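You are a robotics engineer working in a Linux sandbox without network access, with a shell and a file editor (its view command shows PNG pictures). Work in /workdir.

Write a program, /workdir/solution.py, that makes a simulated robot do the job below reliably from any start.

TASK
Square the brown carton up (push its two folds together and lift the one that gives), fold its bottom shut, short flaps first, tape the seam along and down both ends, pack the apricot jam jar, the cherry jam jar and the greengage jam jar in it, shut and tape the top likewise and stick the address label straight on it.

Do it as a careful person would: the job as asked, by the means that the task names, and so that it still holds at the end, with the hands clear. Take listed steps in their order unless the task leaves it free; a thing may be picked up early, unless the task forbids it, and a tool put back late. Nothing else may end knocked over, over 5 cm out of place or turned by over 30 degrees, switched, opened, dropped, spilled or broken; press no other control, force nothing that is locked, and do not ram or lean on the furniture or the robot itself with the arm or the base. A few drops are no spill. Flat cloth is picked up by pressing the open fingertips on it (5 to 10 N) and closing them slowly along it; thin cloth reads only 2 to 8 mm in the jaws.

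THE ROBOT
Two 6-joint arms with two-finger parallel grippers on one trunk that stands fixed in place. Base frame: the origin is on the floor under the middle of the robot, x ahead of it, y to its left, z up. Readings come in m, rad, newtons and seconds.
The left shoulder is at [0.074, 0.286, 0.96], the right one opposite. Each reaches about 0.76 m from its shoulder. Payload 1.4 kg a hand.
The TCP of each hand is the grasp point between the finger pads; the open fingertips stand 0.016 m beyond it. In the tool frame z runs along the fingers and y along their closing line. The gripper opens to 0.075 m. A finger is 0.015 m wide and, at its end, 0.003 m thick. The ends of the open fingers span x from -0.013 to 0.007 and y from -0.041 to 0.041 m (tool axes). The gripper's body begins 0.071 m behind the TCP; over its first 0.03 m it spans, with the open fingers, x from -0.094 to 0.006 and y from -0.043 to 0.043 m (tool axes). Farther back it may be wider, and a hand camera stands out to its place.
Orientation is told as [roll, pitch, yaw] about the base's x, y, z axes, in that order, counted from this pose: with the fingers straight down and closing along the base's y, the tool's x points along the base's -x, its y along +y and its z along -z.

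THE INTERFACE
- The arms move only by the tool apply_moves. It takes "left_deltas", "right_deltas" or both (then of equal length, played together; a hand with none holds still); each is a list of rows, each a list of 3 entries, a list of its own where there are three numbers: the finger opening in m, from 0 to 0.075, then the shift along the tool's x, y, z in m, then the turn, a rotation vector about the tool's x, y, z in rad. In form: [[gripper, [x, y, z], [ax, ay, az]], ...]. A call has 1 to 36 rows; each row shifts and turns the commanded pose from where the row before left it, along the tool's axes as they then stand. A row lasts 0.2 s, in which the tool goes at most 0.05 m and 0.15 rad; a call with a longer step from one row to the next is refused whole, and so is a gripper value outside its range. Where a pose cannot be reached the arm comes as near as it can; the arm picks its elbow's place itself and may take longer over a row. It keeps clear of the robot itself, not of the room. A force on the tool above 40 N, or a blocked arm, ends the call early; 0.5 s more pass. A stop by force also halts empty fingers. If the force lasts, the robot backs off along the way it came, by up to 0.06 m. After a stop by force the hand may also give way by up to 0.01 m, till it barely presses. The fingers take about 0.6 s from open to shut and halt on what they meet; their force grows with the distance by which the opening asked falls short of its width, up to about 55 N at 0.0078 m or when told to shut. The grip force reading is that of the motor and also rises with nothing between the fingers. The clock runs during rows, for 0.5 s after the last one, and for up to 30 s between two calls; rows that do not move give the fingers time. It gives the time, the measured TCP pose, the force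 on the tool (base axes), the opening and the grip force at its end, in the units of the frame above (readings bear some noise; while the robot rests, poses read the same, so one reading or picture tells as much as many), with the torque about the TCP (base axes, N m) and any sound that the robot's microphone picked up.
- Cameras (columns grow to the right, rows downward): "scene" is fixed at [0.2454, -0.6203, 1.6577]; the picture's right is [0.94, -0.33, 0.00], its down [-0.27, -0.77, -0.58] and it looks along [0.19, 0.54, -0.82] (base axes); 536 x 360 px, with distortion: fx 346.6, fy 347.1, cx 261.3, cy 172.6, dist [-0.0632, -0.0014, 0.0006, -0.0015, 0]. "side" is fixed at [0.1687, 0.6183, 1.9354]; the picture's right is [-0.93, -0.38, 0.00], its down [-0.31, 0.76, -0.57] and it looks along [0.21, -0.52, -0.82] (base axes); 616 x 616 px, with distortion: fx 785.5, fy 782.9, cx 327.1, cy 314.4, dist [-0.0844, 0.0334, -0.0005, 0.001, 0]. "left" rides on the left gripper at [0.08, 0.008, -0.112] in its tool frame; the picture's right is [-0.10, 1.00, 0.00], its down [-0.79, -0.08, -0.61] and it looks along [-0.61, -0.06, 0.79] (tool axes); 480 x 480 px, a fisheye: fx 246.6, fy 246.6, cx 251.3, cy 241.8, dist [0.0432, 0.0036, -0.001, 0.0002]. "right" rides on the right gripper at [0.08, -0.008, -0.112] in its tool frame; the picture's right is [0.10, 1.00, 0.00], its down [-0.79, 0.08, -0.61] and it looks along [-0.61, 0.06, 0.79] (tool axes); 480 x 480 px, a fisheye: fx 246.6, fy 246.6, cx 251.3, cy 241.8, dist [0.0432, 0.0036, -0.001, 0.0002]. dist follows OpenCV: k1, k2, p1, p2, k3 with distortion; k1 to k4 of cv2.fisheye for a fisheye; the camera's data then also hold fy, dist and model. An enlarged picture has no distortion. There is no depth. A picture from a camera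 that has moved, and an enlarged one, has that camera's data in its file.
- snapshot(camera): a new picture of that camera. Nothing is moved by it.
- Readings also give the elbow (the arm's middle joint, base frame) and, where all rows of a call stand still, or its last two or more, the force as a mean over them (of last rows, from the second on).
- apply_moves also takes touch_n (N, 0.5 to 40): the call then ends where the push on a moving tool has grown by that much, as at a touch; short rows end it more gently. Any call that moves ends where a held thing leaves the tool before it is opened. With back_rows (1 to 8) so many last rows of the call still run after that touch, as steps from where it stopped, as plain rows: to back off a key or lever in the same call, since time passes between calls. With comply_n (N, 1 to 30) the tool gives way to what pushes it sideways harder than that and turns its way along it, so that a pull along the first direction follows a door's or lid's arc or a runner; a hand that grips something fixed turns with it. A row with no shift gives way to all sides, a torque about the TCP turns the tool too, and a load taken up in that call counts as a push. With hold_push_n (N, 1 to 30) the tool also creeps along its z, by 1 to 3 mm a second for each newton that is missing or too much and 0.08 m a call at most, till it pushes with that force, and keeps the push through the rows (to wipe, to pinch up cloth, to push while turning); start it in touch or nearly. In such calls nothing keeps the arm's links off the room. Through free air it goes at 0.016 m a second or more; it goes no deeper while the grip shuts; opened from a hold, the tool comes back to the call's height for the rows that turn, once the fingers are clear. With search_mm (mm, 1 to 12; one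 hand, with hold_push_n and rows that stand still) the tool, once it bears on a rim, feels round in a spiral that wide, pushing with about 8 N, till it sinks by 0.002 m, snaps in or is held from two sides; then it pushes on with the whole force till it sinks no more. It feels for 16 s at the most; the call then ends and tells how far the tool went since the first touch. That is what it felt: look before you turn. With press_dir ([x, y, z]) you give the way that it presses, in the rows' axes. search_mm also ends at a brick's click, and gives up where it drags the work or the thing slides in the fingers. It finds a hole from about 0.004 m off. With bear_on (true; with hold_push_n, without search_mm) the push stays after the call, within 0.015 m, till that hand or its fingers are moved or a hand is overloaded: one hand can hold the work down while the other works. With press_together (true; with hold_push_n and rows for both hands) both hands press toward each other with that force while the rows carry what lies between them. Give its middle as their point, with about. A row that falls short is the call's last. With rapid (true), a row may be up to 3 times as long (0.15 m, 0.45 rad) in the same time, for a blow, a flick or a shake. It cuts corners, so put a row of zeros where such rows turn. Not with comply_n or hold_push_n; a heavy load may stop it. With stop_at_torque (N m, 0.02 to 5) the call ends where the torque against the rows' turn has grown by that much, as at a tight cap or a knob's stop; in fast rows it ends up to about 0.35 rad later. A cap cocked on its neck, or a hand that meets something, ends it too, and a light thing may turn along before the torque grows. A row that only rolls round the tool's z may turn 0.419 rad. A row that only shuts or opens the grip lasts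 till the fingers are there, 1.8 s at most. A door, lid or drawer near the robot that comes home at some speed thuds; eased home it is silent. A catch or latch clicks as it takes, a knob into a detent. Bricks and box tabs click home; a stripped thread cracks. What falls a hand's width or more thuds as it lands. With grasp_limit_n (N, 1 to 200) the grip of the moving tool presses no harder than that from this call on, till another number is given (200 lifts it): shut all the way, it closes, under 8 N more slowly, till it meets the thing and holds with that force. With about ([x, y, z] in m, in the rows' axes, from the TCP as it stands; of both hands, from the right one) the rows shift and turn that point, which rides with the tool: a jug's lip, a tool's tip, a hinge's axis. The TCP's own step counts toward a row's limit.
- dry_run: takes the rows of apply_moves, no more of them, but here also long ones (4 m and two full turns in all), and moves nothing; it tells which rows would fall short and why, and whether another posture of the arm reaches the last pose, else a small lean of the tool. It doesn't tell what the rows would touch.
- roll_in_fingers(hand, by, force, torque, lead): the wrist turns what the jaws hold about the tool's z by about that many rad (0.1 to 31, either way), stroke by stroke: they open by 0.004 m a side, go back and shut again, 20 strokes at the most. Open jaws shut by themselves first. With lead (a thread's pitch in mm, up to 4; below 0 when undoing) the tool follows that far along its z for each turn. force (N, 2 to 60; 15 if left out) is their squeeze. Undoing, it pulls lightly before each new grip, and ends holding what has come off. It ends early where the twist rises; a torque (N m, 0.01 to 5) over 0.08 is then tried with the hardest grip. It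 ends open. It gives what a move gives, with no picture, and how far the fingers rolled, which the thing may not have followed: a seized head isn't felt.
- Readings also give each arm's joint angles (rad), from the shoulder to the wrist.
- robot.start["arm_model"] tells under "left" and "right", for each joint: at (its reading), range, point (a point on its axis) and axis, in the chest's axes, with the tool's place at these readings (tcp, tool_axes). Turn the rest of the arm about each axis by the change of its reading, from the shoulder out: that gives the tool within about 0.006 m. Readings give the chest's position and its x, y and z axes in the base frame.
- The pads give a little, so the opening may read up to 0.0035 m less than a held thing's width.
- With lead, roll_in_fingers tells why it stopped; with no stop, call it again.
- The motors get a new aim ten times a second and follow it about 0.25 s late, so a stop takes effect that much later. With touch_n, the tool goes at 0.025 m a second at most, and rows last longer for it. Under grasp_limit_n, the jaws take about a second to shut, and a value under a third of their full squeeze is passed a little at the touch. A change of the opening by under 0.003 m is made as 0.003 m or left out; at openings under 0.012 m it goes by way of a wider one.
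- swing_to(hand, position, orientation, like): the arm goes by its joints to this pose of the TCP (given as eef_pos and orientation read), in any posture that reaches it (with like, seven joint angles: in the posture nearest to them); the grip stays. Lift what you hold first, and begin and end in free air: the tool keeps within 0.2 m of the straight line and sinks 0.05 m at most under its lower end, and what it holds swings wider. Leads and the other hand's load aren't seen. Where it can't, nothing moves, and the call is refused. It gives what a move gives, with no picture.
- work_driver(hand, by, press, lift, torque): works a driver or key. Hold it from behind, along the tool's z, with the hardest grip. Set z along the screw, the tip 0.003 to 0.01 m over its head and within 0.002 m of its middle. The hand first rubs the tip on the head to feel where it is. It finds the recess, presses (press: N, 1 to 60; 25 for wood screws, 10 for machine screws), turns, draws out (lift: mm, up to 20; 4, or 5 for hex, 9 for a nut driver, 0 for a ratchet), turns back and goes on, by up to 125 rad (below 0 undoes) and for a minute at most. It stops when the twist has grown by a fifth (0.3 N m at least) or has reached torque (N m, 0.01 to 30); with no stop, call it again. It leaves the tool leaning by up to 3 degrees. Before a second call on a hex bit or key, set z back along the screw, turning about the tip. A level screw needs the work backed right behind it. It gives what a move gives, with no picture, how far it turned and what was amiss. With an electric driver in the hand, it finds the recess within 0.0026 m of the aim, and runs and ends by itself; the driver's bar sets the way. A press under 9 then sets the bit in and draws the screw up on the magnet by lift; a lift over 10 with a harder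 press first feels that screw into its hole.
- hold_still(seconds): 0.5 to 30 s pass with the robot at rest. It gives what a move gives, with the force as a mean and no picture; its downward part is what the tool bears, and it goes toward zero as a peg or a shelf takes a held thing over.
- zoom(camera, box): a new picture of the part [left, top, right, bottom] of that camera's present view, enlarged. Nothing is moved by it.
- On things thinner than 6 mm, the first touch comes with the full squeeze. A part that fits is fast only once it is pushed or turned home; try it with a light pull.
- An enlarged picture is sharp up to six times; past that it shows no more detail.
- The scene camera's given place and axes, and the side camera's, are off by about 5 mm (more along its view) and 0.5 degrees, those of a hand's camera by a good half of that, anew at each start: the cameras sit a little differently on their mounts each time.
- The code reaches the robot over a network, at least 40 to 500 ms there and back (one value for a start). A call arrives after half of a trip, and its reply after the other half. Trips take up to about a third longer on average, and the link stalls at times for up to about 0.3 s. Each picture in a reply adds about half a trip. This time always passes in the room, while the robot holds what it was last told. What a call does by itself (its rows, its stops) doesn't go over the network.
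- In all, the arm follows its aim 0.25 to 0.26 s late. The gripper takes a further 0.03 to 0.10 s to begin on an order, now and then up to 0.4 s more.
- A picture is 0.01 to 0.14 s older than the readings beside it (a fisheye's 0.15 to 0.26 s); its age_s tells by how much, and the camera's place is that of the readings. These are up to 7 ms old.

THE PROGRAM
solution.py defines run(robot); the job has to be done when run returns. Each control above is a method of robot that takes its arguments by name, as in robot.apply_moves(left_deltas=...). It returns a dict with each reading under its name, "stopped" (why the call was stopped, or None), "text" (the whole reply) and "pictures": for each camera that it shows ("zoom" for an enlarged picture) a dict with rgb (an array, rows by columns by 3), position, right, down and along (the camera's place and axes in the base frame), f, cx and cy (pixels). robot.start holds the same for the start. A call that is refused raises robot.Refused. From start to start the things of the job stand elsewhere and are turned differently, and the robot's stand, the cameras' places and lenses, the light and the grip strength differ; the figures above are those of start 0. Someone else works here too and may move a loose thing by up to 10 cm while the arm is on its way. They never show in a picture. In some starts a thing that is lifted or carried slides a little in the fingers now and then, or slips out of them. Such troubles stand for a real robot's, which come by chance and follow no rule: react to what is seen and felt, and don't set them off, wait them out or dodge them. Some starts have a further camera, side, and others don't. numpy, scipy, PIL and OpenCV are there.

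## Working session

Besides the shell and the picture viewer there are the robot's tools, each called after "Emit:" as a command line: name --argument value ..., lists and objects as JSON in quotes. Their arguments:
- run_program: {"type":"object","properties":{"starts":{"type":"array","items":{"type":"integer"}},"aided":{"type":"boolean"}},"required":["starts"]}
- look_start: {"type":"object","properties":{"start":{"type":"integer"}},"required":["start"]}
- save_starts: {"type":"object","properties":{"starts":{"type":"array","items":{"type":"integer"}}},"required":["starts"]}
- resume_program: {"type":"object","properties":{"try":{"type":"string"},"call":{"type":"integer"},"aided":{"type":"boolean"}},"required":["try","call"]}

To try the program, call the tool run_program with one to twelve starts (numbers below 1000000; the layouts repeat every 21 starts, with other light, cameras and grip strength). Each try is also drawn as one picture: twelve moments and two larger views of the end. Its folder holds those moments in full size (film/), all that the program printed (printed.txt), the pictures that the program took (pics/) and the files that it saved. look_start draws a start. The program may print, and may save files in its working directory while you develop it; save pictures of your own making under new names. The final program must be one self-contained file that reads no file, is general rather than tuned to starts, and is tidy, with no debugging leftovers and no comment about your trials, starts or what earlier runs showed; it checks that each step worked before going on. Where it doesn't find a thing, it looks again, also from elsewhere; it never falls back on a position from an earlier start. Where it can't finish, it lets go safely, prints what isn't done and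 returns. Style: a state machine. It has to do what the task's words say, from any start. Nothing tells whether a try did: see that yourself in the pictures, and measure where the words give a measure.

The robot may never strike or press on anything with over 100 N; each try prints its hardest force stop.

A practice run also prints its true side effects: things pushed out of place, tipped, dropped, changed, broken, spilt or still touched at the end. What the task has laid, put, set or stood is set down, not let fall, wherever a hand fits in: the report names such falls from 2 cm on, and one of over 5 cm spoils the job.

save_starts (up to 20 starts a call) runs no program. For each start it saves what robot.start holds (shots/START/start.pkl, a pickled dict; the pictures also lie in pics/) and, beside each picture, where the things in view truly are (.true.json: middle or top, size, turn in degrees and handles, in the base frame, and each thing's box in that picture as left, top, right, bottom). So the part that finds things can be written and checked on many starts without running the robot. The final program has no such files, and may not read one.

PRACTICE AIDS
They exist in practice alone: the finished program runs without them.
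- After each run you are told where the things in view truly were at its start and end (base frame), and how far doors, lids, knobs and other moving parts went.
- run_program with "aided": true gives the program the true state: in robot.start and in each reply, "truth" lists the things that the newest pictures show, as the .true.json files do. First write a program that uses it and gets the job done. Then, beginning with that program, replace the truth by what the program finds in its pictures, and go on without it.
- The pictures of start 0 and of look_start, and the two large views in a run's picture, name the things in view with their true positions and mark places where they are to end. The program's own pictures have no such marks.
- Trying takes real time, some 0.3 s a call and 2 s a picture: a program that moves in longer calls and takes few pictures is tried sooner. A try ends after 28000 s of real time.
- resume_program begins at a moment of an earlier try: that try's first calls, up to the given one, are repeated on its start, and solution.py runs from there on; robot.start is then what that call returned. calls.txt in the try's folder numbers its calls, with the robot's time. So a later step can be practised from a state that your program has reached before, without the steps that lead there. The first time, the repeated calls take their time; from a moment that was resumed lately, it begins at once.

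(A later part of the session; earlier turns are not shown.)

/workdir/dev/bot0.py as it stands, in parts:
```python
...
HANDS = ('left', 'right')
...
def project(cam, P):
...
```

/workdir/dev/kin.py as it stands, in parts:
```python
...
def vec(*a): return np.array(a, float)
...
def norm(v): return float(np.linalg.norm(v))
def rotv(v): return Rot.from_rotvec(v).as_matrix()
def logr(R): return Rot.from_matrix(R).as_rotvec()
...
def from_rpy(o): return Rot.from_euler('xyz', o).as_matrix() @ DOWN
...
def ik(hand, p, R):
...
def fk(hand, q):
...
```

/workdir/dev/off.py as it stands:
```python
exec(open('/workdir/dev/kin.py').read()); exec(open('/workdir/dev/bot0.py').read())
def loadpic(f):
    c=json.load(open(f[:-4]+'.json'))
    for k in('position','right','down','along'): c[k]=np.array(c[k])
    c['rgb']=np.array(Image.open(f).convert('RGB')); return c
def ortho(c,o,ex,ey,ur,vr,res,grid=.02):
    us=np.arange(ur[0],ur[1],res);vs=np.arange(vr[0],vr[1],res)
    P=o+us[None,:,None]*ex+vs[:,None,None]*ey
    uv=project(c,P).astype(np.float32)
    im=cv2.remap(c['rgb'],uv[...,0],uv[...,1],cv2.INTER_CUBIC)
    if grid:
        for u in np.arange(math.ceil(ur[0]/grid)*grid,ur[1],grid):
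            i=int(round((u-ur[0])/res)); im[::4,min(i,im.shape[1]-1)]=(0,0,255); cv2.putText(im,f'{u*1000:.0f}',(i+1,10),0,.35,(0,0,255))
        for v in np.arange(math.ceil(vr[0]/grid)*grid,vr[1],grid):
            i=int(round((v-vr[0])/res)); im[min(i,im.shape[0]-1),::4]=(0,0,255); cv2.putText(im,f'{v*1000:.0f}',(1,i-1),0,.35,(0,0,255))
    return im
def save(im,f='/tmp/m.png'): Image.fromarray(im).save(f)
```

Emit:
run_program --starts '[0,3]'

```text
start 0: the program ran to its end; ended at 99 s after 82 calls; force stops 0; side effects: parcel left is still touched; picture: runs/007_start0/film.png
truly, at the start (base frame, m): brown carton middle [0.526, 0.044, 0.742], turned -85.0 degrees; apricot jam jar middle [0.411, -0.336, 0.782], turned -78.0 degrees; brown carton inside top [0.484, 0.04, 0.819], turned -85.0 degrees; cherry jam jar middle [0.433, -0.443, 0.782], turned -78.0 degrees; greengage jam jar middle [0.505, -0.372, 0.782], turned -78.0 degrees; address label middle [0.41, 0.26, 0.815], turned -100.0 degrees; brown carton left bottom flap middle [0.441, 0.066, 0.749], turned to 0.0 degrees (shut 90.0, open 0.0); brown carton front bottom flap middle [0.44, 0.036, 0.742], turned to 0.0 degrees (shut 90.0, open 0.0); label feeder middle [0.436, 0.255, 0.777], turned -100.0 degrees; jam board middle [0.461, -0.381, 0.746], turned -78.0 degrees; brown carton back bottom flap middle [0.454, -0.113, 0.751], turned to 0.0 degrees (shut 90.0, open 0.0); brown carton left wall middle [0.523, 0.074, 0.749], turned to 2.0 degrees (shut 90.0, open 0.0); brown carton right bottom flap middle [0.46, -0.143, 0.744], turned to -0.0 degrees (shut 90.0, open 0.0); brown carton back wall middle [0.54, -0.106, 0.751], turned to 178.0 degrees (shut 90.0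, open 0.0); brown carton left top flap middle [0.605, 0.081, 0.749], turned to 0.0 degrees (shut 90.0, open 0.0); brown carton front top flap middle [0.612, 0.052, 0.742], turned to 0.0 degrees (shut 90.0, open 0.0)
truly, at the end (base frame, m): brown carton middle [0.526, 0.043, 0.742], turned -85.0 degrees; apricot jam jar middle [0.411, -0.336, 0.782], turned -78.0 degrees; brown carton inside top [0.484, 0.039, 0.818], turned -85.0 degrees; cherry jam jar middle [0.433, -0.443, 0.782], turned -78.0 degrees; greengage jam jar middle [0.505, -0.372, 0.782], turned -78.0 degrees; address label middle [0.41, 0.26, 0.815], turned -100.0 degrees; brown carton left wall middle [0.524, 0.073, 0.748], turned to 2.0 degrees (shut 90.0, open 0.0); brown carton left bottom flap middle [0.441, 0.066, 0.748], turned to 0.0 degrees (shut 90.0, open 0.0); brown carton front bottom flap middle [0.44, 0.035, 0.742], turned to 0.1 degrees (shut 90.0, open 0.0); brown carton left top flap middle [0.606, 0.081, 0.748], turned to 0.0 degrees (shut 90.0, open 0.0); brown carton front top flap middle [0.612, 0.051, 0.742], turned to 0.0 degrees (shut 90.0, open 0.0); label feeder middle [0.436, 0.255, 0.777], turned -100.0 degrees; brown carton back wall middle [0.54, -0.106, 0.751], turned to 178.0 degrees (shut 90.0, open 0.0); brown carton back bottom flap middle [0.454, -0.114, 0.751], turned to 0.0 degrees (shut 90.0, open 0.0); brown carton back top flap middle [0.626, -0.098, 0.751], turned to 0.5 degrees (shut 90.0, open 0.0); brown carton right bottom flap middle [0.461, -0.144, 0.744], turned to -0.0 degrees (shut 90.0, open 0.0)
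truly, parts that move: brown carton left bottom flap turns from 90 (shut) to 0 (open) degrees: 0 at the start, 0 to 0 on the way, 0 at the end; brown carton front bottom flap turns from 90 (shut) to 0 (open) degrees: 0 at the start, 0 to 0.1 on the way, 0.1 at the end; brown carton back bottom flap turns from 90 (shut) to 0 (open) degrees: 0 at the start, 0 to 0 on the way, 0 at the end; brown carton left wall turns from 90 (shut) to 0 (open) degrees: 2 at the start, 2 to 2 on the way, 2 at the end; brown carton right bottom flap turns from 90 (shut) to 0 (open) degrees: -0 at the start, -0 to -0 on the way, -0 at the end; brown carton back wall turns from 90 (shut) to 0 (open) degrees: 178 at the start, 178 to 178 on the way, 178 at the end; brown carton left top flap turns from 90 (shut) to 0 (open) degrees: 0 at the start, 0 to 0 on the way, 0 at the end; brown carton front top flap turns from 90 (shut) to 0 (open) degrees: 0 at the start, 0 to 0 on the way, 0 at the end
z0.8 l p [0.5038 0.1043 0.8096] err mm [3.8 4.3 9.6] deg [ 0.5 -0.9 -0.4] F [ 0.4 -0.7  0. ] w 0.0 38.7
z0.78 l p [0.5032 0.1042 0.7909] err mm [ 3.2  4.2 10.9] deg [ 0.6 -1.1 -0.4] F [0.  0.2 0.7] w 0.0 38.7
z0.77 l p [0.5047 0.1032 0.7824] err mm [ 4.7  3.2 12.4] deg [ 0.5 -1.3 -0.4] F [0.3 0.3 0.3] w 0.0 38.6
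z0.76 l p [0.5042 0.1034 0.7722] err mm [ 4.2  3.4 12.2] deg [ 0.5 -1.2 -0.4] F [0.5 0.3 0.7] w 0.0 38.6
z0.75 l p [0.5053 0.1027 0.7653] err mm [ 5.3  2.7 15.3] deg [ 0.4 -1.4 -0.4] F [-1.1  0.1  4.1] w 0.0 38.5
z0.74 l p [0.5055 0.1028 0.7645] err mm [ 5.5  2.8 24.5] deg [ 0.4 -1.4 -0.4] F [-1.2  2.   7.7] w 0.0 38.6
z0.73 l p [0.5055 0.103  0.7638] err mm [ 5.5  3.  33.8] deg [ 0.4 -1.4 -0.4] F [-3.   2.1 11.7] w 0.0 38.5
z0.72 l p [0.5054 0.1029 0.7633] err mm [ 5.4  2.9 43.3] deg [ 0.4 -1.4 -0.4] F [-4.5  2.  15.1] w 0.0 38.8
z0.71 l p [0.5054 0.1027 0.7624] err mm [ 5.4  2.7 52.4] deg [ 0.4 -1.4 -0.4] F [-4.9  2.9 19.8] w 0.0 38.4
z0.7 l p [0.5057 0.1028 0.7618] err mm [ 5.7  2.8 61.8] deg [ 0.4 -1.3 -0.3] F [-9.5  4.1 24.9] w 0.0 38.5
z0.72 l p [0.506  0.1032 0.7632] err mm [ 6.   3.2 43.2] deg [ 0.4 -1.4 -0.3] F [-4.5  1.2 18.9] w 0.0 38.8
z0.74 l p [0.5062 0.1029 0.7642] err mm [ 6.2  2.9 24.2] deg [ 0.4 -1.4 -0.3] F [-1.7  1.3 12.2] w 0.0 38.1
z0.76 l p [0.506  0.1029 0.7656] err mm [6.  2.9 5.6] deg [ 0.4 -1.5 -0.4] F [0.1 0.5 5. ] w 0.0 38.6
z0.78 l p [0.503  0.1042 0.7669] err mm [  3.    4.2 -13.1] deg [ 0.5 -0.7 -0.5] F [ 1.8 -0.7 -0.3] w 0.0 38.5
wall 177 s

start 3: the program ran to its end; ended at 117 s after 82 calls; force stops 0; side effects: none; picture: runs/007_start3/film.png
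truly, at the start (base frame, m): brown carton middle [0.45, 0.075, 0.742], turned -90.0 degrees; apricot jam jar middle [0.346, -0.297, 0.782], turned -89.0 degrees; brown carton inside top [0.408, 0.075, 0.818], turned -90.0 degrees; cherry jam jar middle [0.348, -0.407, 0.782], turned -89.0 degrees; greengage jam jar middle [0.432, -0.351, 0.782], turned -89.0 degrees; address label middle [0.348, 0.296, 0.815], turned -113.0 degrees; jam board middle [0.387, -0.351, 0.746], turned -89.0 degrees; brown carton front bottom flap middle [0.364, 0.075, 0.742], turned to 0.0 degrees (shut 90.0, open 0.0); brown carton left bottom flap middle [0.368, 0.105, 0.748], turned to 0.0 degrees (shut 90.0, open 0.0); brown carton back bottom flap middle [0.364, -0.075, 0.751], turned to 0.0 degrees (shut 90.0, open 0.0); brown carton right bottom flap middle [0.368, -0.105, 0.744], turned to -0.0 degrees (shut 90.0, open 0.0); brown carton left wall middle [0.45, 0.105, 0.748], turned to 2.0 degrees (shut 90.0, open 0.0); brown carton back wall middle [0.45, -0.075, 0.751], turned to 178.0 degrees (shut 90.0, open 0.0); label feeder middle [0.372, 0.285, 0.777], turned -113.0 degrees; brown carton left top flap middle [0.533, 0.105, 0.748], turned to 0.0 degrees (shut 90.0, open 0.0); brown carton back top flap middle [0.537, -0.075, 0.751], turned to 0.0 degrees (shut 90.0, open 0.0)
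truly, at the end (base frame, m): brown carton middle [0.449, 0.075, 0.742], turned -89.0 degrees; apricot jam jar middle [0.346, -0.297, 0.782], turned -89.0 degrees; brown carton inside top [0.407, 0.074, 0.819], turned -89.0 degrees; cherry jam jar middle [0.348, -0.407, 0.782], turned -89.0 degrees; greengage jam jar middle [0.432, -0.351, 0.782], turned -89.0 degrees; address label middle [0.348, 0.296, 0.815], turned -113.0 degrees; brown carton left top flap middle [0.531, 0.106, 0.748], turned to 0.3 degrees (shut 90.0, open 0.0); brown carton front top flap middle [0.535, 0.076, 0.742], turned to 0.1 degrees (shut 90.0, open 0.0); brown carton left wall middle [0.448, 0.105, 0.748], turned to 2.0 degrees (shut 90.0, open 0.0); brown carton left bottom flap middle [0.366, 0.103, 0.748], turned to 0.0 degrees (shut 90.0, open 0.0); brown carton front bottom flap middle [0.363, 0.073, 0.742], turned to -0.0 degrees (shut 90.0, open 0.0); brown carton back top flap middle [0.538, -0.074, 0.751], turned to 0.0 degrees (shut 90.0, open 0.0); brown carton back wall middle [0.452, -0.075, 0.751], turned to 178.0 degrees (shut 90.0, open 0.0); label feeder middle [0.372, 0.285, 0.777], turned -113.0 degrees; brown carton back bottom flap middle [0.365, -0.077, 0.751], turned to 0.0 degrees (shut 90.0, open 0.0); brown carton right bottom flap middle [0.37, -0.107, 0.744], turned to -0.0 degrees (shut 90.0, open 0.0)
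truly, parts that move: brown carton front bottom flap turns from 90 (shut) to 0 (open) degrees: 0 at the start, 0 to 0 on the way, -0 at the end; brown carton left bottom flap turns from 90 (shut) to 0 (open) degrees: 0 at the start, 0 to 0 on the way, 0 at the end; brown carton back bottom flap turns from 90 (shut) to 0 (open) degrees: 0 at the start, 0 to 0 on the way, 0 at the end; brown carton right bottom flap turns from 90 (shut) to 0 (open) degrees: -0 at the start, -0 to -0 on the way, -0 at the end; brown carton left wall turns from 90 (shut) to 0 (open) degrees: 2 at the start, 2 to 2 on the way, 2 at the end; brown carton back wall turns from 90 (shut) to 0 (open) degrees: 178 at the start, 178 to 178 on the way, 178 at the end; brown carton left top flap turns from 90 (shut) to 0 (open) degrees: 0 at the start, 0 to 0.3 on the way, 0.3 at the end; brown carton back top flap turns from 90 (shut) to 0 (open) degrees: 0 at the start, 0 to 0 on the way, 0 at the end
z0.8 l p [0.5033 0.1036 0.8107] err mm [ 3.3  3.6 10.7] deg [ 0.5 -1.3 -0.2] F [-0.2 -1.3  0.3] w 0.0 45.7
z0.78 l p [0.5035 0.1035 0.7917] err mm [ 3.5  3.5 11.7] deg [ 0.5 -1.3 -0.1] F [0.4 0.4 0.5] w 0.0 45.9
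z0.77 l p [0.5045 0.1027 0.7838] err mm [ 4.5  2.7 13.8] deg [ 0.4 -1.5 -0.2] F [-0.2  0.4  0.9] w 0.0 46.2
z0.76 l p [0.5037 0.1031 0.772 ] err mm [ 3.7  3.1 12. ] deg [ 0.4 -1.5 -0.2] F [-0.6 -0.7  1.1] w 0.0 45.5
z0.75 l p [0.5042 0.1025 0.7652] err mm [ 4.2  2.5 15.2] deg [ 0.4 -1.4 -0.2] F [-0.6  0.8  3.8] w 0.0 45.6
z0.74 l p [0.5043 0.1026 0.7647] err mm [ 4.3  2.6 24.7] deg [ 0.5 -1.4 -0.1] F [-2.   0.9  7.1] w 0.0 45.6
z0.73 l p [0.5041 0.1024 0.7641] err mm [ 4.1  2.4 34.1] deg [ 0.4 -1.4 -0.2] F [-3.3  2.4 11. ] w 0.0 46.1
z0.72 l p [0.5043 0.1027 0.7635] err mm [ 4.3  2.7 43.5] deg [ 0.5 -1.4 -0.1] F [-6.3  3.2 16.1] w 0.0 46.3
z0.71 l p [0.5045 0.1024 0.763 ] err mm [ 4.5  2.4 53. ] deg [ 0.5 -1.3 -0.1] F [-7.6  4.2 20. ] w 0.0 46.6
z0.7 l p [0.505  0.1021 0.7624] err mm [ 5.   2.1 62.4] deg [ 0.5 -1.2 -0.2] F [-10.6   5.1  25.2] w 0.0 45.8
z0.72 l p [0.5055 0.102  0.7635] err mm [ 5.5  2.  43.5] deg [ 0.5 -1.2 -0.2] F [-6.4  3.5 19. ] w 0.0 45.8
z0.74 l p [0.5055 0.1023 0.7647] err mm [ 5.5  2.3 24.7] deg [ 0.5 -1.3 -0.2] F [-0.4  0.5 11.7] w 0.0 46.1
z0.76 l p [0.5055 0.1022 0.7657] err mm [5.5 2.2 5.7] deg [ 0.5 -1.4 -0.2] F [ 0.3 -0.2  4.2] w 0.0 46.4
z0.78 l p [0.5016 0.104  0.7668] err mm [  1.6   4.  -13.2] deg [ 0.8 -0.4 -0.3] F [ 0.9 -1.   0. ] w 0.0 46.3
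wall 204 s
```

```bash
cd /workdir/dev; timeout 100 python3 - <<'E'
exec(open('off.py').read())
for s in (0,3):
  log=pickle.load(open(f'../runs/007_start{s}/log.pkl','rb'))
  for h in HANDS:
    prev=None;E=[];
    for tag,d in log:
        p,R,q,pose,F,T=d[h]
        qc=ik(h,p,R)[0]; qm=ik(h,*pose)[0]
        if prev is not None and tag!='press':
            E.append((tag,qm-qc,qm-prev))
        prev=qm
        if s==0 and h=='left' and tag=='press' and 0: print(np.round((qm-qc)*1e3),F,T)
    print(s,h)
    for j in range(6):
        f=lambda tg,sg:[round(e[j]*1e3) for t,e,m in E if t==tg and sg*m[j]>.01]
        # 'still' rows take the direction of the move before
        a=[[],[]]
        for i,(t,e,m) in enumerate(E):
            if t=='still' and i and abs(E[i-1][2][j])>.03: a[int(E[i-1][2][j]<0)].append(round(e[j]*1e3))
        print(' j',j,'+',a[0],'-',a[1],' small +',f('small',1),'-',f('small',-1))
E
```

```text
0 left
 j 0 + [-11, -10, -14, -10, -4, -10] - [7, 3, 6]  small + [1, -8, -3, -4, -7, -10, -5] - [7, 4, 5]
 j 1 + [-20, -22, -22, -14] - [23, 22, 33, 21, 22]  small + [-20, -11, -21, -22, -13] - [29, 16, 16, 33, 27, 24]
 j 2 + [-8, -17, -11] - [8, 24, 21, 16, 17]  small + [-11, -13, -8, -20, -5, -18, -23, -14, -13] - [9, 10, 28, 22, 23, 9]
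 j 3 + [-13, -17, -15, -13] - [7, 17, 17, 16, 15]  small + [-18, -18, -19, -29] - [25, 24, 16, 24, 10, 22, 14, 24, 14, 27, 18, 21, 23]
 j 4 + [-25, -18, -23, -9, -21] - [25, 14]  small + [-20, -21, -16, -17, -17] - [14, 16, 16, 19, 20]
 j 5 + [-11, -21, -14, -14, -20] - [5, 13, 9, 13]  small + [-13, -14, -17, -17, -19, -16, -15, -17] - [17, 9, 16, 10]
0 right
 j 0 + [-7, -8, -7] - [7, 2, 10, 8, 5]  small + [0, -1, -8, -9, -13] - [6, 8, -2, 4, 7, 5, 7, 2, 7, 9]
 j 1 + [-20, -13, -33, -23] - [15, 23]  small + [-14, -4, -14, -23, -20, -15] - [22, 12, 30, 27, 25]
 j 2 + [-14, -16, -15, 6] - [24, 21, 23, 40, -7]  small + [-10, -15, -16, -8, -17, -16, -11, -16, -19] - [22, 29, 19, 21]
 j 3 + [-9, -10, -2, -21] - [12, -21, 10]  small + [-25, -21, -23, -10, -19] - [9, 21, 10, 21, 17, 12, 14, 25, 23, 11, 14]
 j 4 + [-18, -13, -14, -18, -12] - [22, -15, 14, 13]  small + [-13, -11, -14, -22] - [19, 22, 27, 17]
 j 5 + [-13, -18, -17, -17] - [11, 14, 10, 9, 10]  small + [-15, -14, -17, -18, -24] - [18, 14, 9, 13, 10, 16, 8, 13, 15]
3 left
 j 0 + [-8, -9, -6, -6, -10, -10] - [6, 5, 8]  small + [2, -6, -4, -6, -7] - [4, 5, 7]
 j 1 + [-18, -21, -18, -17] - [11, 21, 24, 22, 23]  small + [-27, -16, -14, -22, -20] - [26, 13, 14, 26, 19, 22]
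 j 2 + [-9, -9, -16] - [31, 18, 22, 13, 17]  small + [-9, -13, -10, -15, -7, -21, -14, -18, -13] - [13, 27, 9, 17, 20, 17]
 j 3 + [-22, -18, -8, -11] - [11, 10, 18, 14, 22]  small + [-17, -17, -13, -17] - [18, 17, 13, 19, 17, 10, 18, 25, 19, 20, 20, 24, 26]
 j 4 + [-19, -9, -13, -13, -8, -14] - [18, 14]  small + [-12, -12, -22, -9, -14, -14] - [13, 18, 15, 13, 22]
 j 5 + [-15, -11, -14, -11, -15] - [11, 12, 10, 10]  small + [-10, -7, -13, -9, -12, -19, -16, -18, -17] - [13, 12, 11, 12, 12]
3 right
 j 0 + [-4, -5, -1] - [4, 9, 5, 6, 7]  small + [-3, -8, -4, -2, -3] - [4, 5, 9, 7, 4, 8, 7, 8, 1, 2]
 j 1 + [-24, -14, -24, -23] - [12, 4]  small + [-22, -11, -11, -26, -18, -22] - [19, 11, 37, 25, 19, 18]
 j 2 + [-11, -10, -7, 11] - [21, 19, 24, 28, -6]  small + [-10, -16, -19, -13, -16, -22, -12, -14, -16] - [24, 25, 25, 22]
 j 3 + [-4, -13, -9, -18] - [11, -24, 17]  small + [-29, -26, -20] - [20, 21, 13, 18, 20, 24, 29, 23, 25]
 j 4 + [-18, -17, -12, -14, -18] - [22, -15, 19, 16]  small + [-14, -15, -14, -23] - [17, 25, 25, 14, 16]
 j 5 + [-12, -15, -19, -11] - [14, 11, 8, 10, 9]  small + [-17, -17, -19, -17, -18] - [14, 11, 11, 12, 10, 9, 7, 11]
```

```bash
cd /workdir/dev
cat > reg.py <<'E'
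exec(open('off.py').read())
from scipy.optimize import least_squares
def hp(im):
    g=np.log(cv2.cvtColor(im,cv2.COLOR_RGB2GRAY).astype(np.float32)+8)
    return np.clip(cv2.GaussianBlur(g,(0,0),1)-cv2.GaussianBlur(g,(0,0),4),-.04,.04)
ur,vr,res=(.25,.85),(-.6,.6),.001
def orth(c):
    us=np.arange(ur[0],ur[1],res);vs=np.arange(vr[0],vr[1],res)
    P=vec(0,0,.74)+us[None,:,None]*X+vs[:,None,None]*Y
    uv=project(c,P).astype(np.float32); H,W=c['rgb'].shape[:2]
    ok=(uv[...,0]>3)&(uv[...,1]>3)&(uv[...,0]<W-3)&(uv[...,1]<H-3)&((P-c['position'])@c['along']>0)
    return cv2.remap(c['rgb'],uv[...,0],uv[...,1],cv2.INTER_CUBIC),ok,P
def moved(c,x):
    Q=rotv(x[:3]);d=dict(c)
    for k in('right','down','along'): d[k]=Q@c[k]
    d['position']=c['position']+x[3:]; return d
for s in (0,3):
    D=f'../runs/007_start{s}/'
    M=None
    for k in range(4):
        im,ok,P=orth(pickle.load(open(D+f'm{k}.pkl','rb'))[0])
        M=im if M is None else np.where(ok[...,None],im,M)
    if s==0: save(np.hstack([M,orth(pickle.load(open(D+'left2.pkl','rb'))[0])[0]]))
    HM=hp(M)
    for h in HANDS:
      for i in range(10):
        c,_,rd=pickle.load(open(D+f'{h}{i}.pkl','rb'))
        x=np.zeros(6);n=0
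        for it,(S,T) in enumerate(((40,28),(14,24),(5,20))):
            cc=moved(c,x); im,ok,P=orth(cc); Hh=hp(im); A=[];B=[]
            for v in range(T+S,len(M)-T-S,18):
              for u in range(T+S,M.shape[1]-T-S,18):
                if not ok[v-T:v+T,u-T:u+T].all() or norm(P[v,u]-c['position'])>.55: continue
                r=cv2.matchTemplate(HM[v-T-S:v+T+S,u-T-S:u+T+S],Hh[v-T:v+T,u-T:u+T],cv2.TM_CCOEFF_NORMED)
                _,m,_,l=cv2.minMaxLoc(r)
                r2=r.copy();cv2.circle(r2,l,4,-1,-1)
                if m>.45 and r2.max()<m*.9: A.append(project(cc,P[v,u]));B.append(P[v+l[1]-S,u+l[0]-S])
            if len(A)<8: n=0;break
            A=np.array(A);B=np.array(B)
            f=lambda x:np.r_[(project(moved(c,x),B)-A).ravel(),x[:3]/.05,x[3:]/.02]
            for sc in (10,3,1): x=least_squares(f,x,loss='cauchy',f_scale=sc).x
            n=(np.linalg.norm(f(x)[:-6].reshape(-1,2),axis=1)<1.2).sum()
        p=vec(*rd[h+'_eef_pos']);R=from_rpy(rd[h+'_orientation'])
        dp=c['position']+x[3:]+rotv(x[:3])@(p-c['position'])-p
        q=np.delete(rd[h+'_joint angles'],2)
        p0,R0,_=fk(h,q); J=np.array([np.r_[(fk(h,q+e*1e-4)[0]-p0),logr(fk(h,q+e*1e-4)[1]@R0.T)]/1e-4 for e in np.eye(6)]).T
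        if n>14: print(s,h[0],i,n,'q',np.round(q,1),'tcp',np.round(dp*1e3),'rot',np.round(np.degrees(x[:3]),1),'tool',np.round(np.degrees(R.T@x[:3]),1),'dq',np.round(np.linalg.solve(J,np.r_[dp,x[:3]])*1e3))
E
timeout 500 python3 reg.py
```

```text
0 l 0 202 q [ 0.1  0.4  1.8  0.5  1.4 -0. ] tcp [-6.  3. -1.] rot [ 0.3 -0.8 -0.4] tool [-0.1 -0.7  0.7] dq [ -4. -29.  47. -30.  -1. -13.]
0 l 1 108 q [ 0.5  0.1  1.7  1.3  1.9 -0.3] tcp [-5. -5. -4.] rot [-0.3  0.2  0.3] tool [ 0.3  0.1 -0.3] dq [21. -6. 21. -5. -2. 28.]
0 l 2 218 q [-0.2  0.3  1.7  0.7  1.1  0.1] tcp [-6. -0.  1.] rot [ 0.1 -1.4 -0.6] tool [ 0.4 -0.9  1.1] dq [ -4. -38.  51. -30.  -8. -14.]
0 l 3 187 q [-0.1  0.4  1.3  1.1  1.2 -1.3] tcp [-7. -2.  0.] rot [ 0.  -1.1  0.1] tool [-1.  -0.3  0.3] dq [  4. -50.  74. -46.   1.   7.]
0 l 4 149 q [ 0.2  0.1  2.1  0.4  1.9 -1.3] tcp [-7.  2. -4.] rot [-0.8 -0.4 -0.4] tool [-0.3 -1.  -0.2] dq [ -8. -28.  49. -33. -19.  -8.]
0 l 5 221 q [0.1 0.5 1.1 1.  1.8 0.1] tcp [-6. -1. -0.] rot [-0.4 -0.6 -0.8] tool [ 0.8 -0.7  0.4] dq [ -2. -44.  70. -40. -13. -11.]
0 l 6 126 q [ 0.1  0.3  1.9  0.4  1.4 -1. ] tcp [-7.  2. -3.] rot [-0.  -0.9 -0.2] tool [-0.7 -0.4  0.4] dq [ -2. -27.  58. -44.  -1.  -6.]
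0 l 7 157 q [ 0.2  0.2  2.   0.8  1.6 -0.6] tcp [-5. -4. -2.] rot [ 0.  -0.2  0.1] tool [-0.2 -0.1 -0.1] dq [ 15. -14.  27. -15.   5.  17.]
0 l 8 142 q [ 0.2  0.3  1.8  0.8  1.6 -0.4] tcp [-5. -4. -1.] rot [-0.3 -0.3 -0.5] tool [ 0.2 -0.5  0.3] dq [ 10. -19.  31. -17.  -4.   3.]
0 l 9 178 q [ 0.3  0.1  2.   0.6  1.7 -0.2] tcp [-6. -2. -3.] rot [-0.1 -0.4 -0.4] tool [ 0.  -0.4  0.3] dq [  9. -22.  38. -22.   2.   2.]
0 r 0 32 q [ 0.1  0.2  1.9  0.5  1.6 -0.7] tcp [ 4. 17.  6.] rot [-2.8  0.7 -0.9] tool [ 1.4  2.5 -0.6] dq [ 73.  27. -57.  46.  84.  53.]
0 r 1 32 q [-0.4  0.2  2.1  0.6  1.   0.1] tcp [-7. 14.  7.] rot [-4.4 -1.5 -1.8] tool [ 3.7 -3.2 -0.9] dq [  61. -123.  107.  -84.   83.   88.]
0 r 2 52 q [ 0.3  0.6  1.4  1.   2.  -1. ] tcp [ 1. 10.  2.] rot [-0.7 -0.1 -0.5] tool [0.2 0.8 0.3] dq [ 26.  26. -48.  37.  17.  35.]
0 r 3 108 q [ 0.2 -0.2  2.3  0.6  1.9  0.5] tcp [ 0.  3. -4.] rot [-0.1 -1.9 -0.2] tool [-0.3 -1.8  0.4] dq [ 18. -17.  39. -50.  17.  15.]
0 r 4 78 q [ 0.1 -0.1  1.9  1.   1.9  0.1] tcp [-4. 16. -2.] rot [-1.2 -3.1 -0.7] tool [ 1.2 -3.   1.2] dq [ 73. -48.  64. -42.  51.  77.]
0 r 5 109 q [ 0.4 -0.1  1.9  0.9  1.4  0. ] tcp [-3.  9. -7.] rot [-1.1 -2.4 -1.7] tool [ 2.5 -1.9  0.1] dq [ 58. -32.  61. -73.  73.  61.]
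0 r 6 106 q [0.3 0.6 1.3 0.6 1.6 1.1] tcp [-14.   1.  -0.] rot [ 0.4 -3.9  0.2] tool [-3.4 -2.  -0.5] dq [  13. -110.  209. -166.   15.    2.]
0 r 7 167 q [0.3 0.6 1.3 1.1 1.7 0.1] tcp [-3.  2. -6.] rot [-0.2 -3.1 -0.6] tool [ 0.8 -2.9  0.8] dq [  14.  -61.  124. -110.   24.   20.]
0 r 8 194 q [0.4 0.4 1.4 1.1 1.9 0.2] tcp [-5.  4. -7.] rot [-0.1 -2.9 -0.4] tool [ 0.8 -2.6  0.9] dq [ 24. -55. 110. -92.  29.  26.]
0 r 9 40 q [ 0.3  0.2  1.7  1.   1.5 -0.6] tcp [ 4. 10. 10.] rot [-1.6  0.7 -1.8] tool [0.8 1.9 1.4] dq [ 39.  42. -90.  65.  41.  61.]
3 l 0 96 q [ 0.1  0.4  1.8  0.5  1.4 -0. ] tcp [-13.   2.   7.] rot [-1.3 -1.2 -1.4] tool [ 1.7 -1.2  0.9] dq [-15. -68.  75. -25. -37. -25.]
3 l 1 115 q [ 0.5  0.   1.7  1.2  1.9 -0.3] tcp [-12.  -7.   0.] rot [-1.2 -1.3 -0.3] tool [ 0.  -1.7 -0.3] dq [ 37. -51.  48. -16.  -4.  34.]
3 l 2 142 q [-0.2  0.3  1.7  0.7  1.1  0.1] tcp [-12.  -4.   2.] rot [-0.2 -2.2 -0.6] tool [ 1.  -1.6  1.2] dq [ -0. -73.  95. -55. -15.  -6.]
3 l 3 106 q [-0.1  0.4  1.3  1.1  1.2 -1.3] tcp [-7. -4.  7.] rot [ 0.1 -1.1 -0.6] tool [-0.7 -0.4  1. ] dq [  8. -44.  36. -10.  -1.  -4.]
3 l 4 191 q [ 0.2  0.1  2.1  0.4  1.9 -1.3] tcp [-10.  -5.   4.] rot [-0.8 -1.  -0.6] tool [-0.9 -1.1 -0.2] dq [ 15. -55.  47.  -8.  -8.  10.]
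3 l 5 154 q [0.1 0.5 1.1 1.  1.8 0.2] tcp [-12.  -5.   4.] rot [-0.7 -1.5 -1.2] tool [ 1.4 -1.5  0.4] dq [  8. -88. 123. -63. -16.  -7.]
3 l 6 90 q [ 0.1  0.3  1.9  0.4  1.4 -1. ] tcp [-10.  -4.   3.] rot [ 0.  -1.6 -0.3] tool [-1.2 -0.8  0.6] dq [ 14. -55.  73. -46.   7.   6.]
3 l 7 140 q [ 0.2  0.2  2.   0.8  1.6 -0.6] tcp [-9. -5.  2.] rot [-1.1 -1.3 -0.4] tool [-0.2 -1.7  0.2] dq [ 13. -53.  54. -26. -12.   9.]
3 l 8 146 q [ 0.2  0.3  1.8  0.8  1.6 -0.4] tcp [-10.  -6.   3.] rot [-1.  -1.3 -0.9] tool [ 0.3 -1.8  0.6] dq [ 15. -59.  64. -31. -14.   2.]
3 l 9 62 q [ 0.3  0.1  2.   0.6  1.7 -0.2] tcp [-25.   2.   4.] rot [-1.6 -2.6 -2.3] tool [ 0.9 -3.5  1.2] dq [   3. -144.  156.  -68.  -29.  -26.]
3 r 0 26 q [ 0.1  0.2  1.9  0.6  1.6 -0.7] tcp [-14.  -8.  -8.] rot [-0.8 -0.2  2.1] tool [-0.1 -0.3 -2.2] dq [-20. -50.  93. -46. -15. -57.]
3 r 1 25 q [-0.4  0.2  2.1  0.6  1.   0.1] tcp [-16.  -6.  -5.] rot [-0.9 -1.   1.7] tool [ 0.  -0.1 -2.1] dq [-30. -32.  60. -11.  -7. -71.]
3 r 2 28 q [ 0.3  0.6  1.4  1.   2.  -1. ] tcp [  8.   0. -16.] rot [-3.8  8.2  0.8] tool [-6.4  5.  -4.2] dq [   0.  175. -216.  192.   14.  -16.]
3 r 3 28 q [ 0.3 -0.2  2.3  0.6  1.9  0.5] tcp [-19. -18.  -4.] rot [ 1.2 -0.9  2. ] tool [-2.3 -0.5 -1. ] dq [ -65. -113.  116.  -48.  -62.  -86.]
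3 r 4 42 q [ 0.  -0.1  1.9  1.   1.9  0.1] tcp [-17.  -6.   0.] rot [ 1.1 -0.2  1.4] tool [-1.6 -0.4 -0.8] dq [-32. -80.  72. -13. -37. -49.]
3 r 5 25 q [ 0.4 -0.1  1.9  0.9  1.4  0. ] tcp [-24.  -1.   2.] rot [-4.2 -0.8  1.8] tool [ 2.8  1.6 -3.3] dq [ 72. -64.  30.  51.  84.  -0.]
3 r 6 55 q [0.3 0.6 1.3 0.6 1.6 1.1] tcp [-14.  -2.   3.] rot [0.3 0.5 1.4] tool [-0.1  1.2 -0.9] dq [ -2. -52.  68.  -9. -21. -18.]
3 r 7 59 q [0.3 0.6 1.3 1.1 1.7 0.1] tcp [-19. -20.  -8.] rot [0.9 1.  2.2] tool [-1.4  0.6 -2.1] dq [-37. -97. 186. -87. -32. -72.]
3 r 8 41 q [0.4 0.3 1.4 1.1 1.9 0.2] tcp [-22. -19. -10.] rot [0.5 0.2 2.6] tool [-1.4 -0.6 -2.2] dq [ -26. -136.  224. -112.  -29.  -70.]
3 r 9 22 q [ 0.3  0.2  1.7  1.   1.5 -0.6] tcp [-30.  -5. -17.] rot [-1.3 -4.4  1.8] tool [ 3.8 -1.9 -2.6] dq [  33. -168.  282. -181.   43.   -9.]
```

```bash
cd /workdir/dev
timeout 100 python3 - <<'E'
exec(open('off.py').read())
log=pickle.load(open(f'../runs/007_start0/log.pkl','rb'))
for tag,d in log:
    if tag!='press': continue
    h='left';p,R,q,pose,F,T=d[h]
    qc=ik(h,p,R)[0]; q=ik(h,*pose)[0]
    p0,R0,_=fk(h,q); J=np.array([np.r_[(fk(h,q+e*1e-4)[0]-p0),logr(fk(h,q+e*1e-4)[1]@R0.T)]/1e-4 for e in np.eye(6)]).T
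    print(np.round((q-qc)*1e3),np.round(J.T@np.r_[F,T],2),T)
E
```

```text
[ -6. -18.  -6.  11.  11. -17.] [ 0.22 -0.08 -0.2  -0.15 -0.09  0.04] [-0.01  0.02  0.01]
[ -5. -26.   4.   7.  14. -16.] [-0.08 -0.25 -0.1   0.06  0.08 -0.04] [ 0.07  0.03 -0.01]
[ -4. -26.  -3.  10.  13. -15.] [-0.17 -0.13 -0.09 -0.01  0.09 -0.05] [ 0.04  0.02 -0.02]
[ -4. -28.   2.   8.  13. -15.] [-0.17 -0.36 -0.27 -0.08  0.1  -0.08] [ 0.04  0.01 -0.06]
[ -4. -33.  -0.  12.  13. -15.] [ 0.19 -1.66 -0.64  0.17 -0.01 -0.04] [ 0.05  0.03 -0.02]
[ -4. -52.  -5.  35.  13. -15.] [-0.62 -3.18 -1.26  0.26  0.27 -0.13] [ 0.03  0.03 -0.03]
[ -5. -72.  -7.  57.  12. -16.] [-0.36 -4.67 -1.64  0.59  0.17 -0.08] [0.02 0.09 0.02]
[ -4. -94.  -8.  80.  13. -16.] [-0.   -5.98 -2.02  0.82  0.06 -0.1 ] [0.02 0.1  0.  ]
[  -4. -115.   -8.  100.   13.  -15.] [-0.34 -7.99 -2.92  0.89  0.23 -0.13] [0.06 0.13 0.02]
[  -5. -135.  -10.  125.   12.  -15.] [ 0.04 -9.43 -2.54  1.89  0.07 -0.18] [0.02 0.16 0.01]
[ -5. -92. -11.  81.  13. -15.] [ 0.28 -7.81 -3.11  0.63 -0.01 -0.  ] [0.04 0.11 0.07]
[ -5. -49. -10.  37.  13. -14.] [-0.21 -5.24 -2.35  0.17  0.14 -0.1 ] [ 0.02  0.05 -0.03]
[ -5. -14.   5. -15.  13. -16.] [-0.26 -2.34 -1.28 -0.16  0.13 -0.  ] [ 0.   -0.03  0.02]
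[ -6.  20.  20. -49.   9. -17.] [-0.03 -0.26 -0.63 -0.49  0.04  0.01] [ 0.02 -0.04 -0.01]
```

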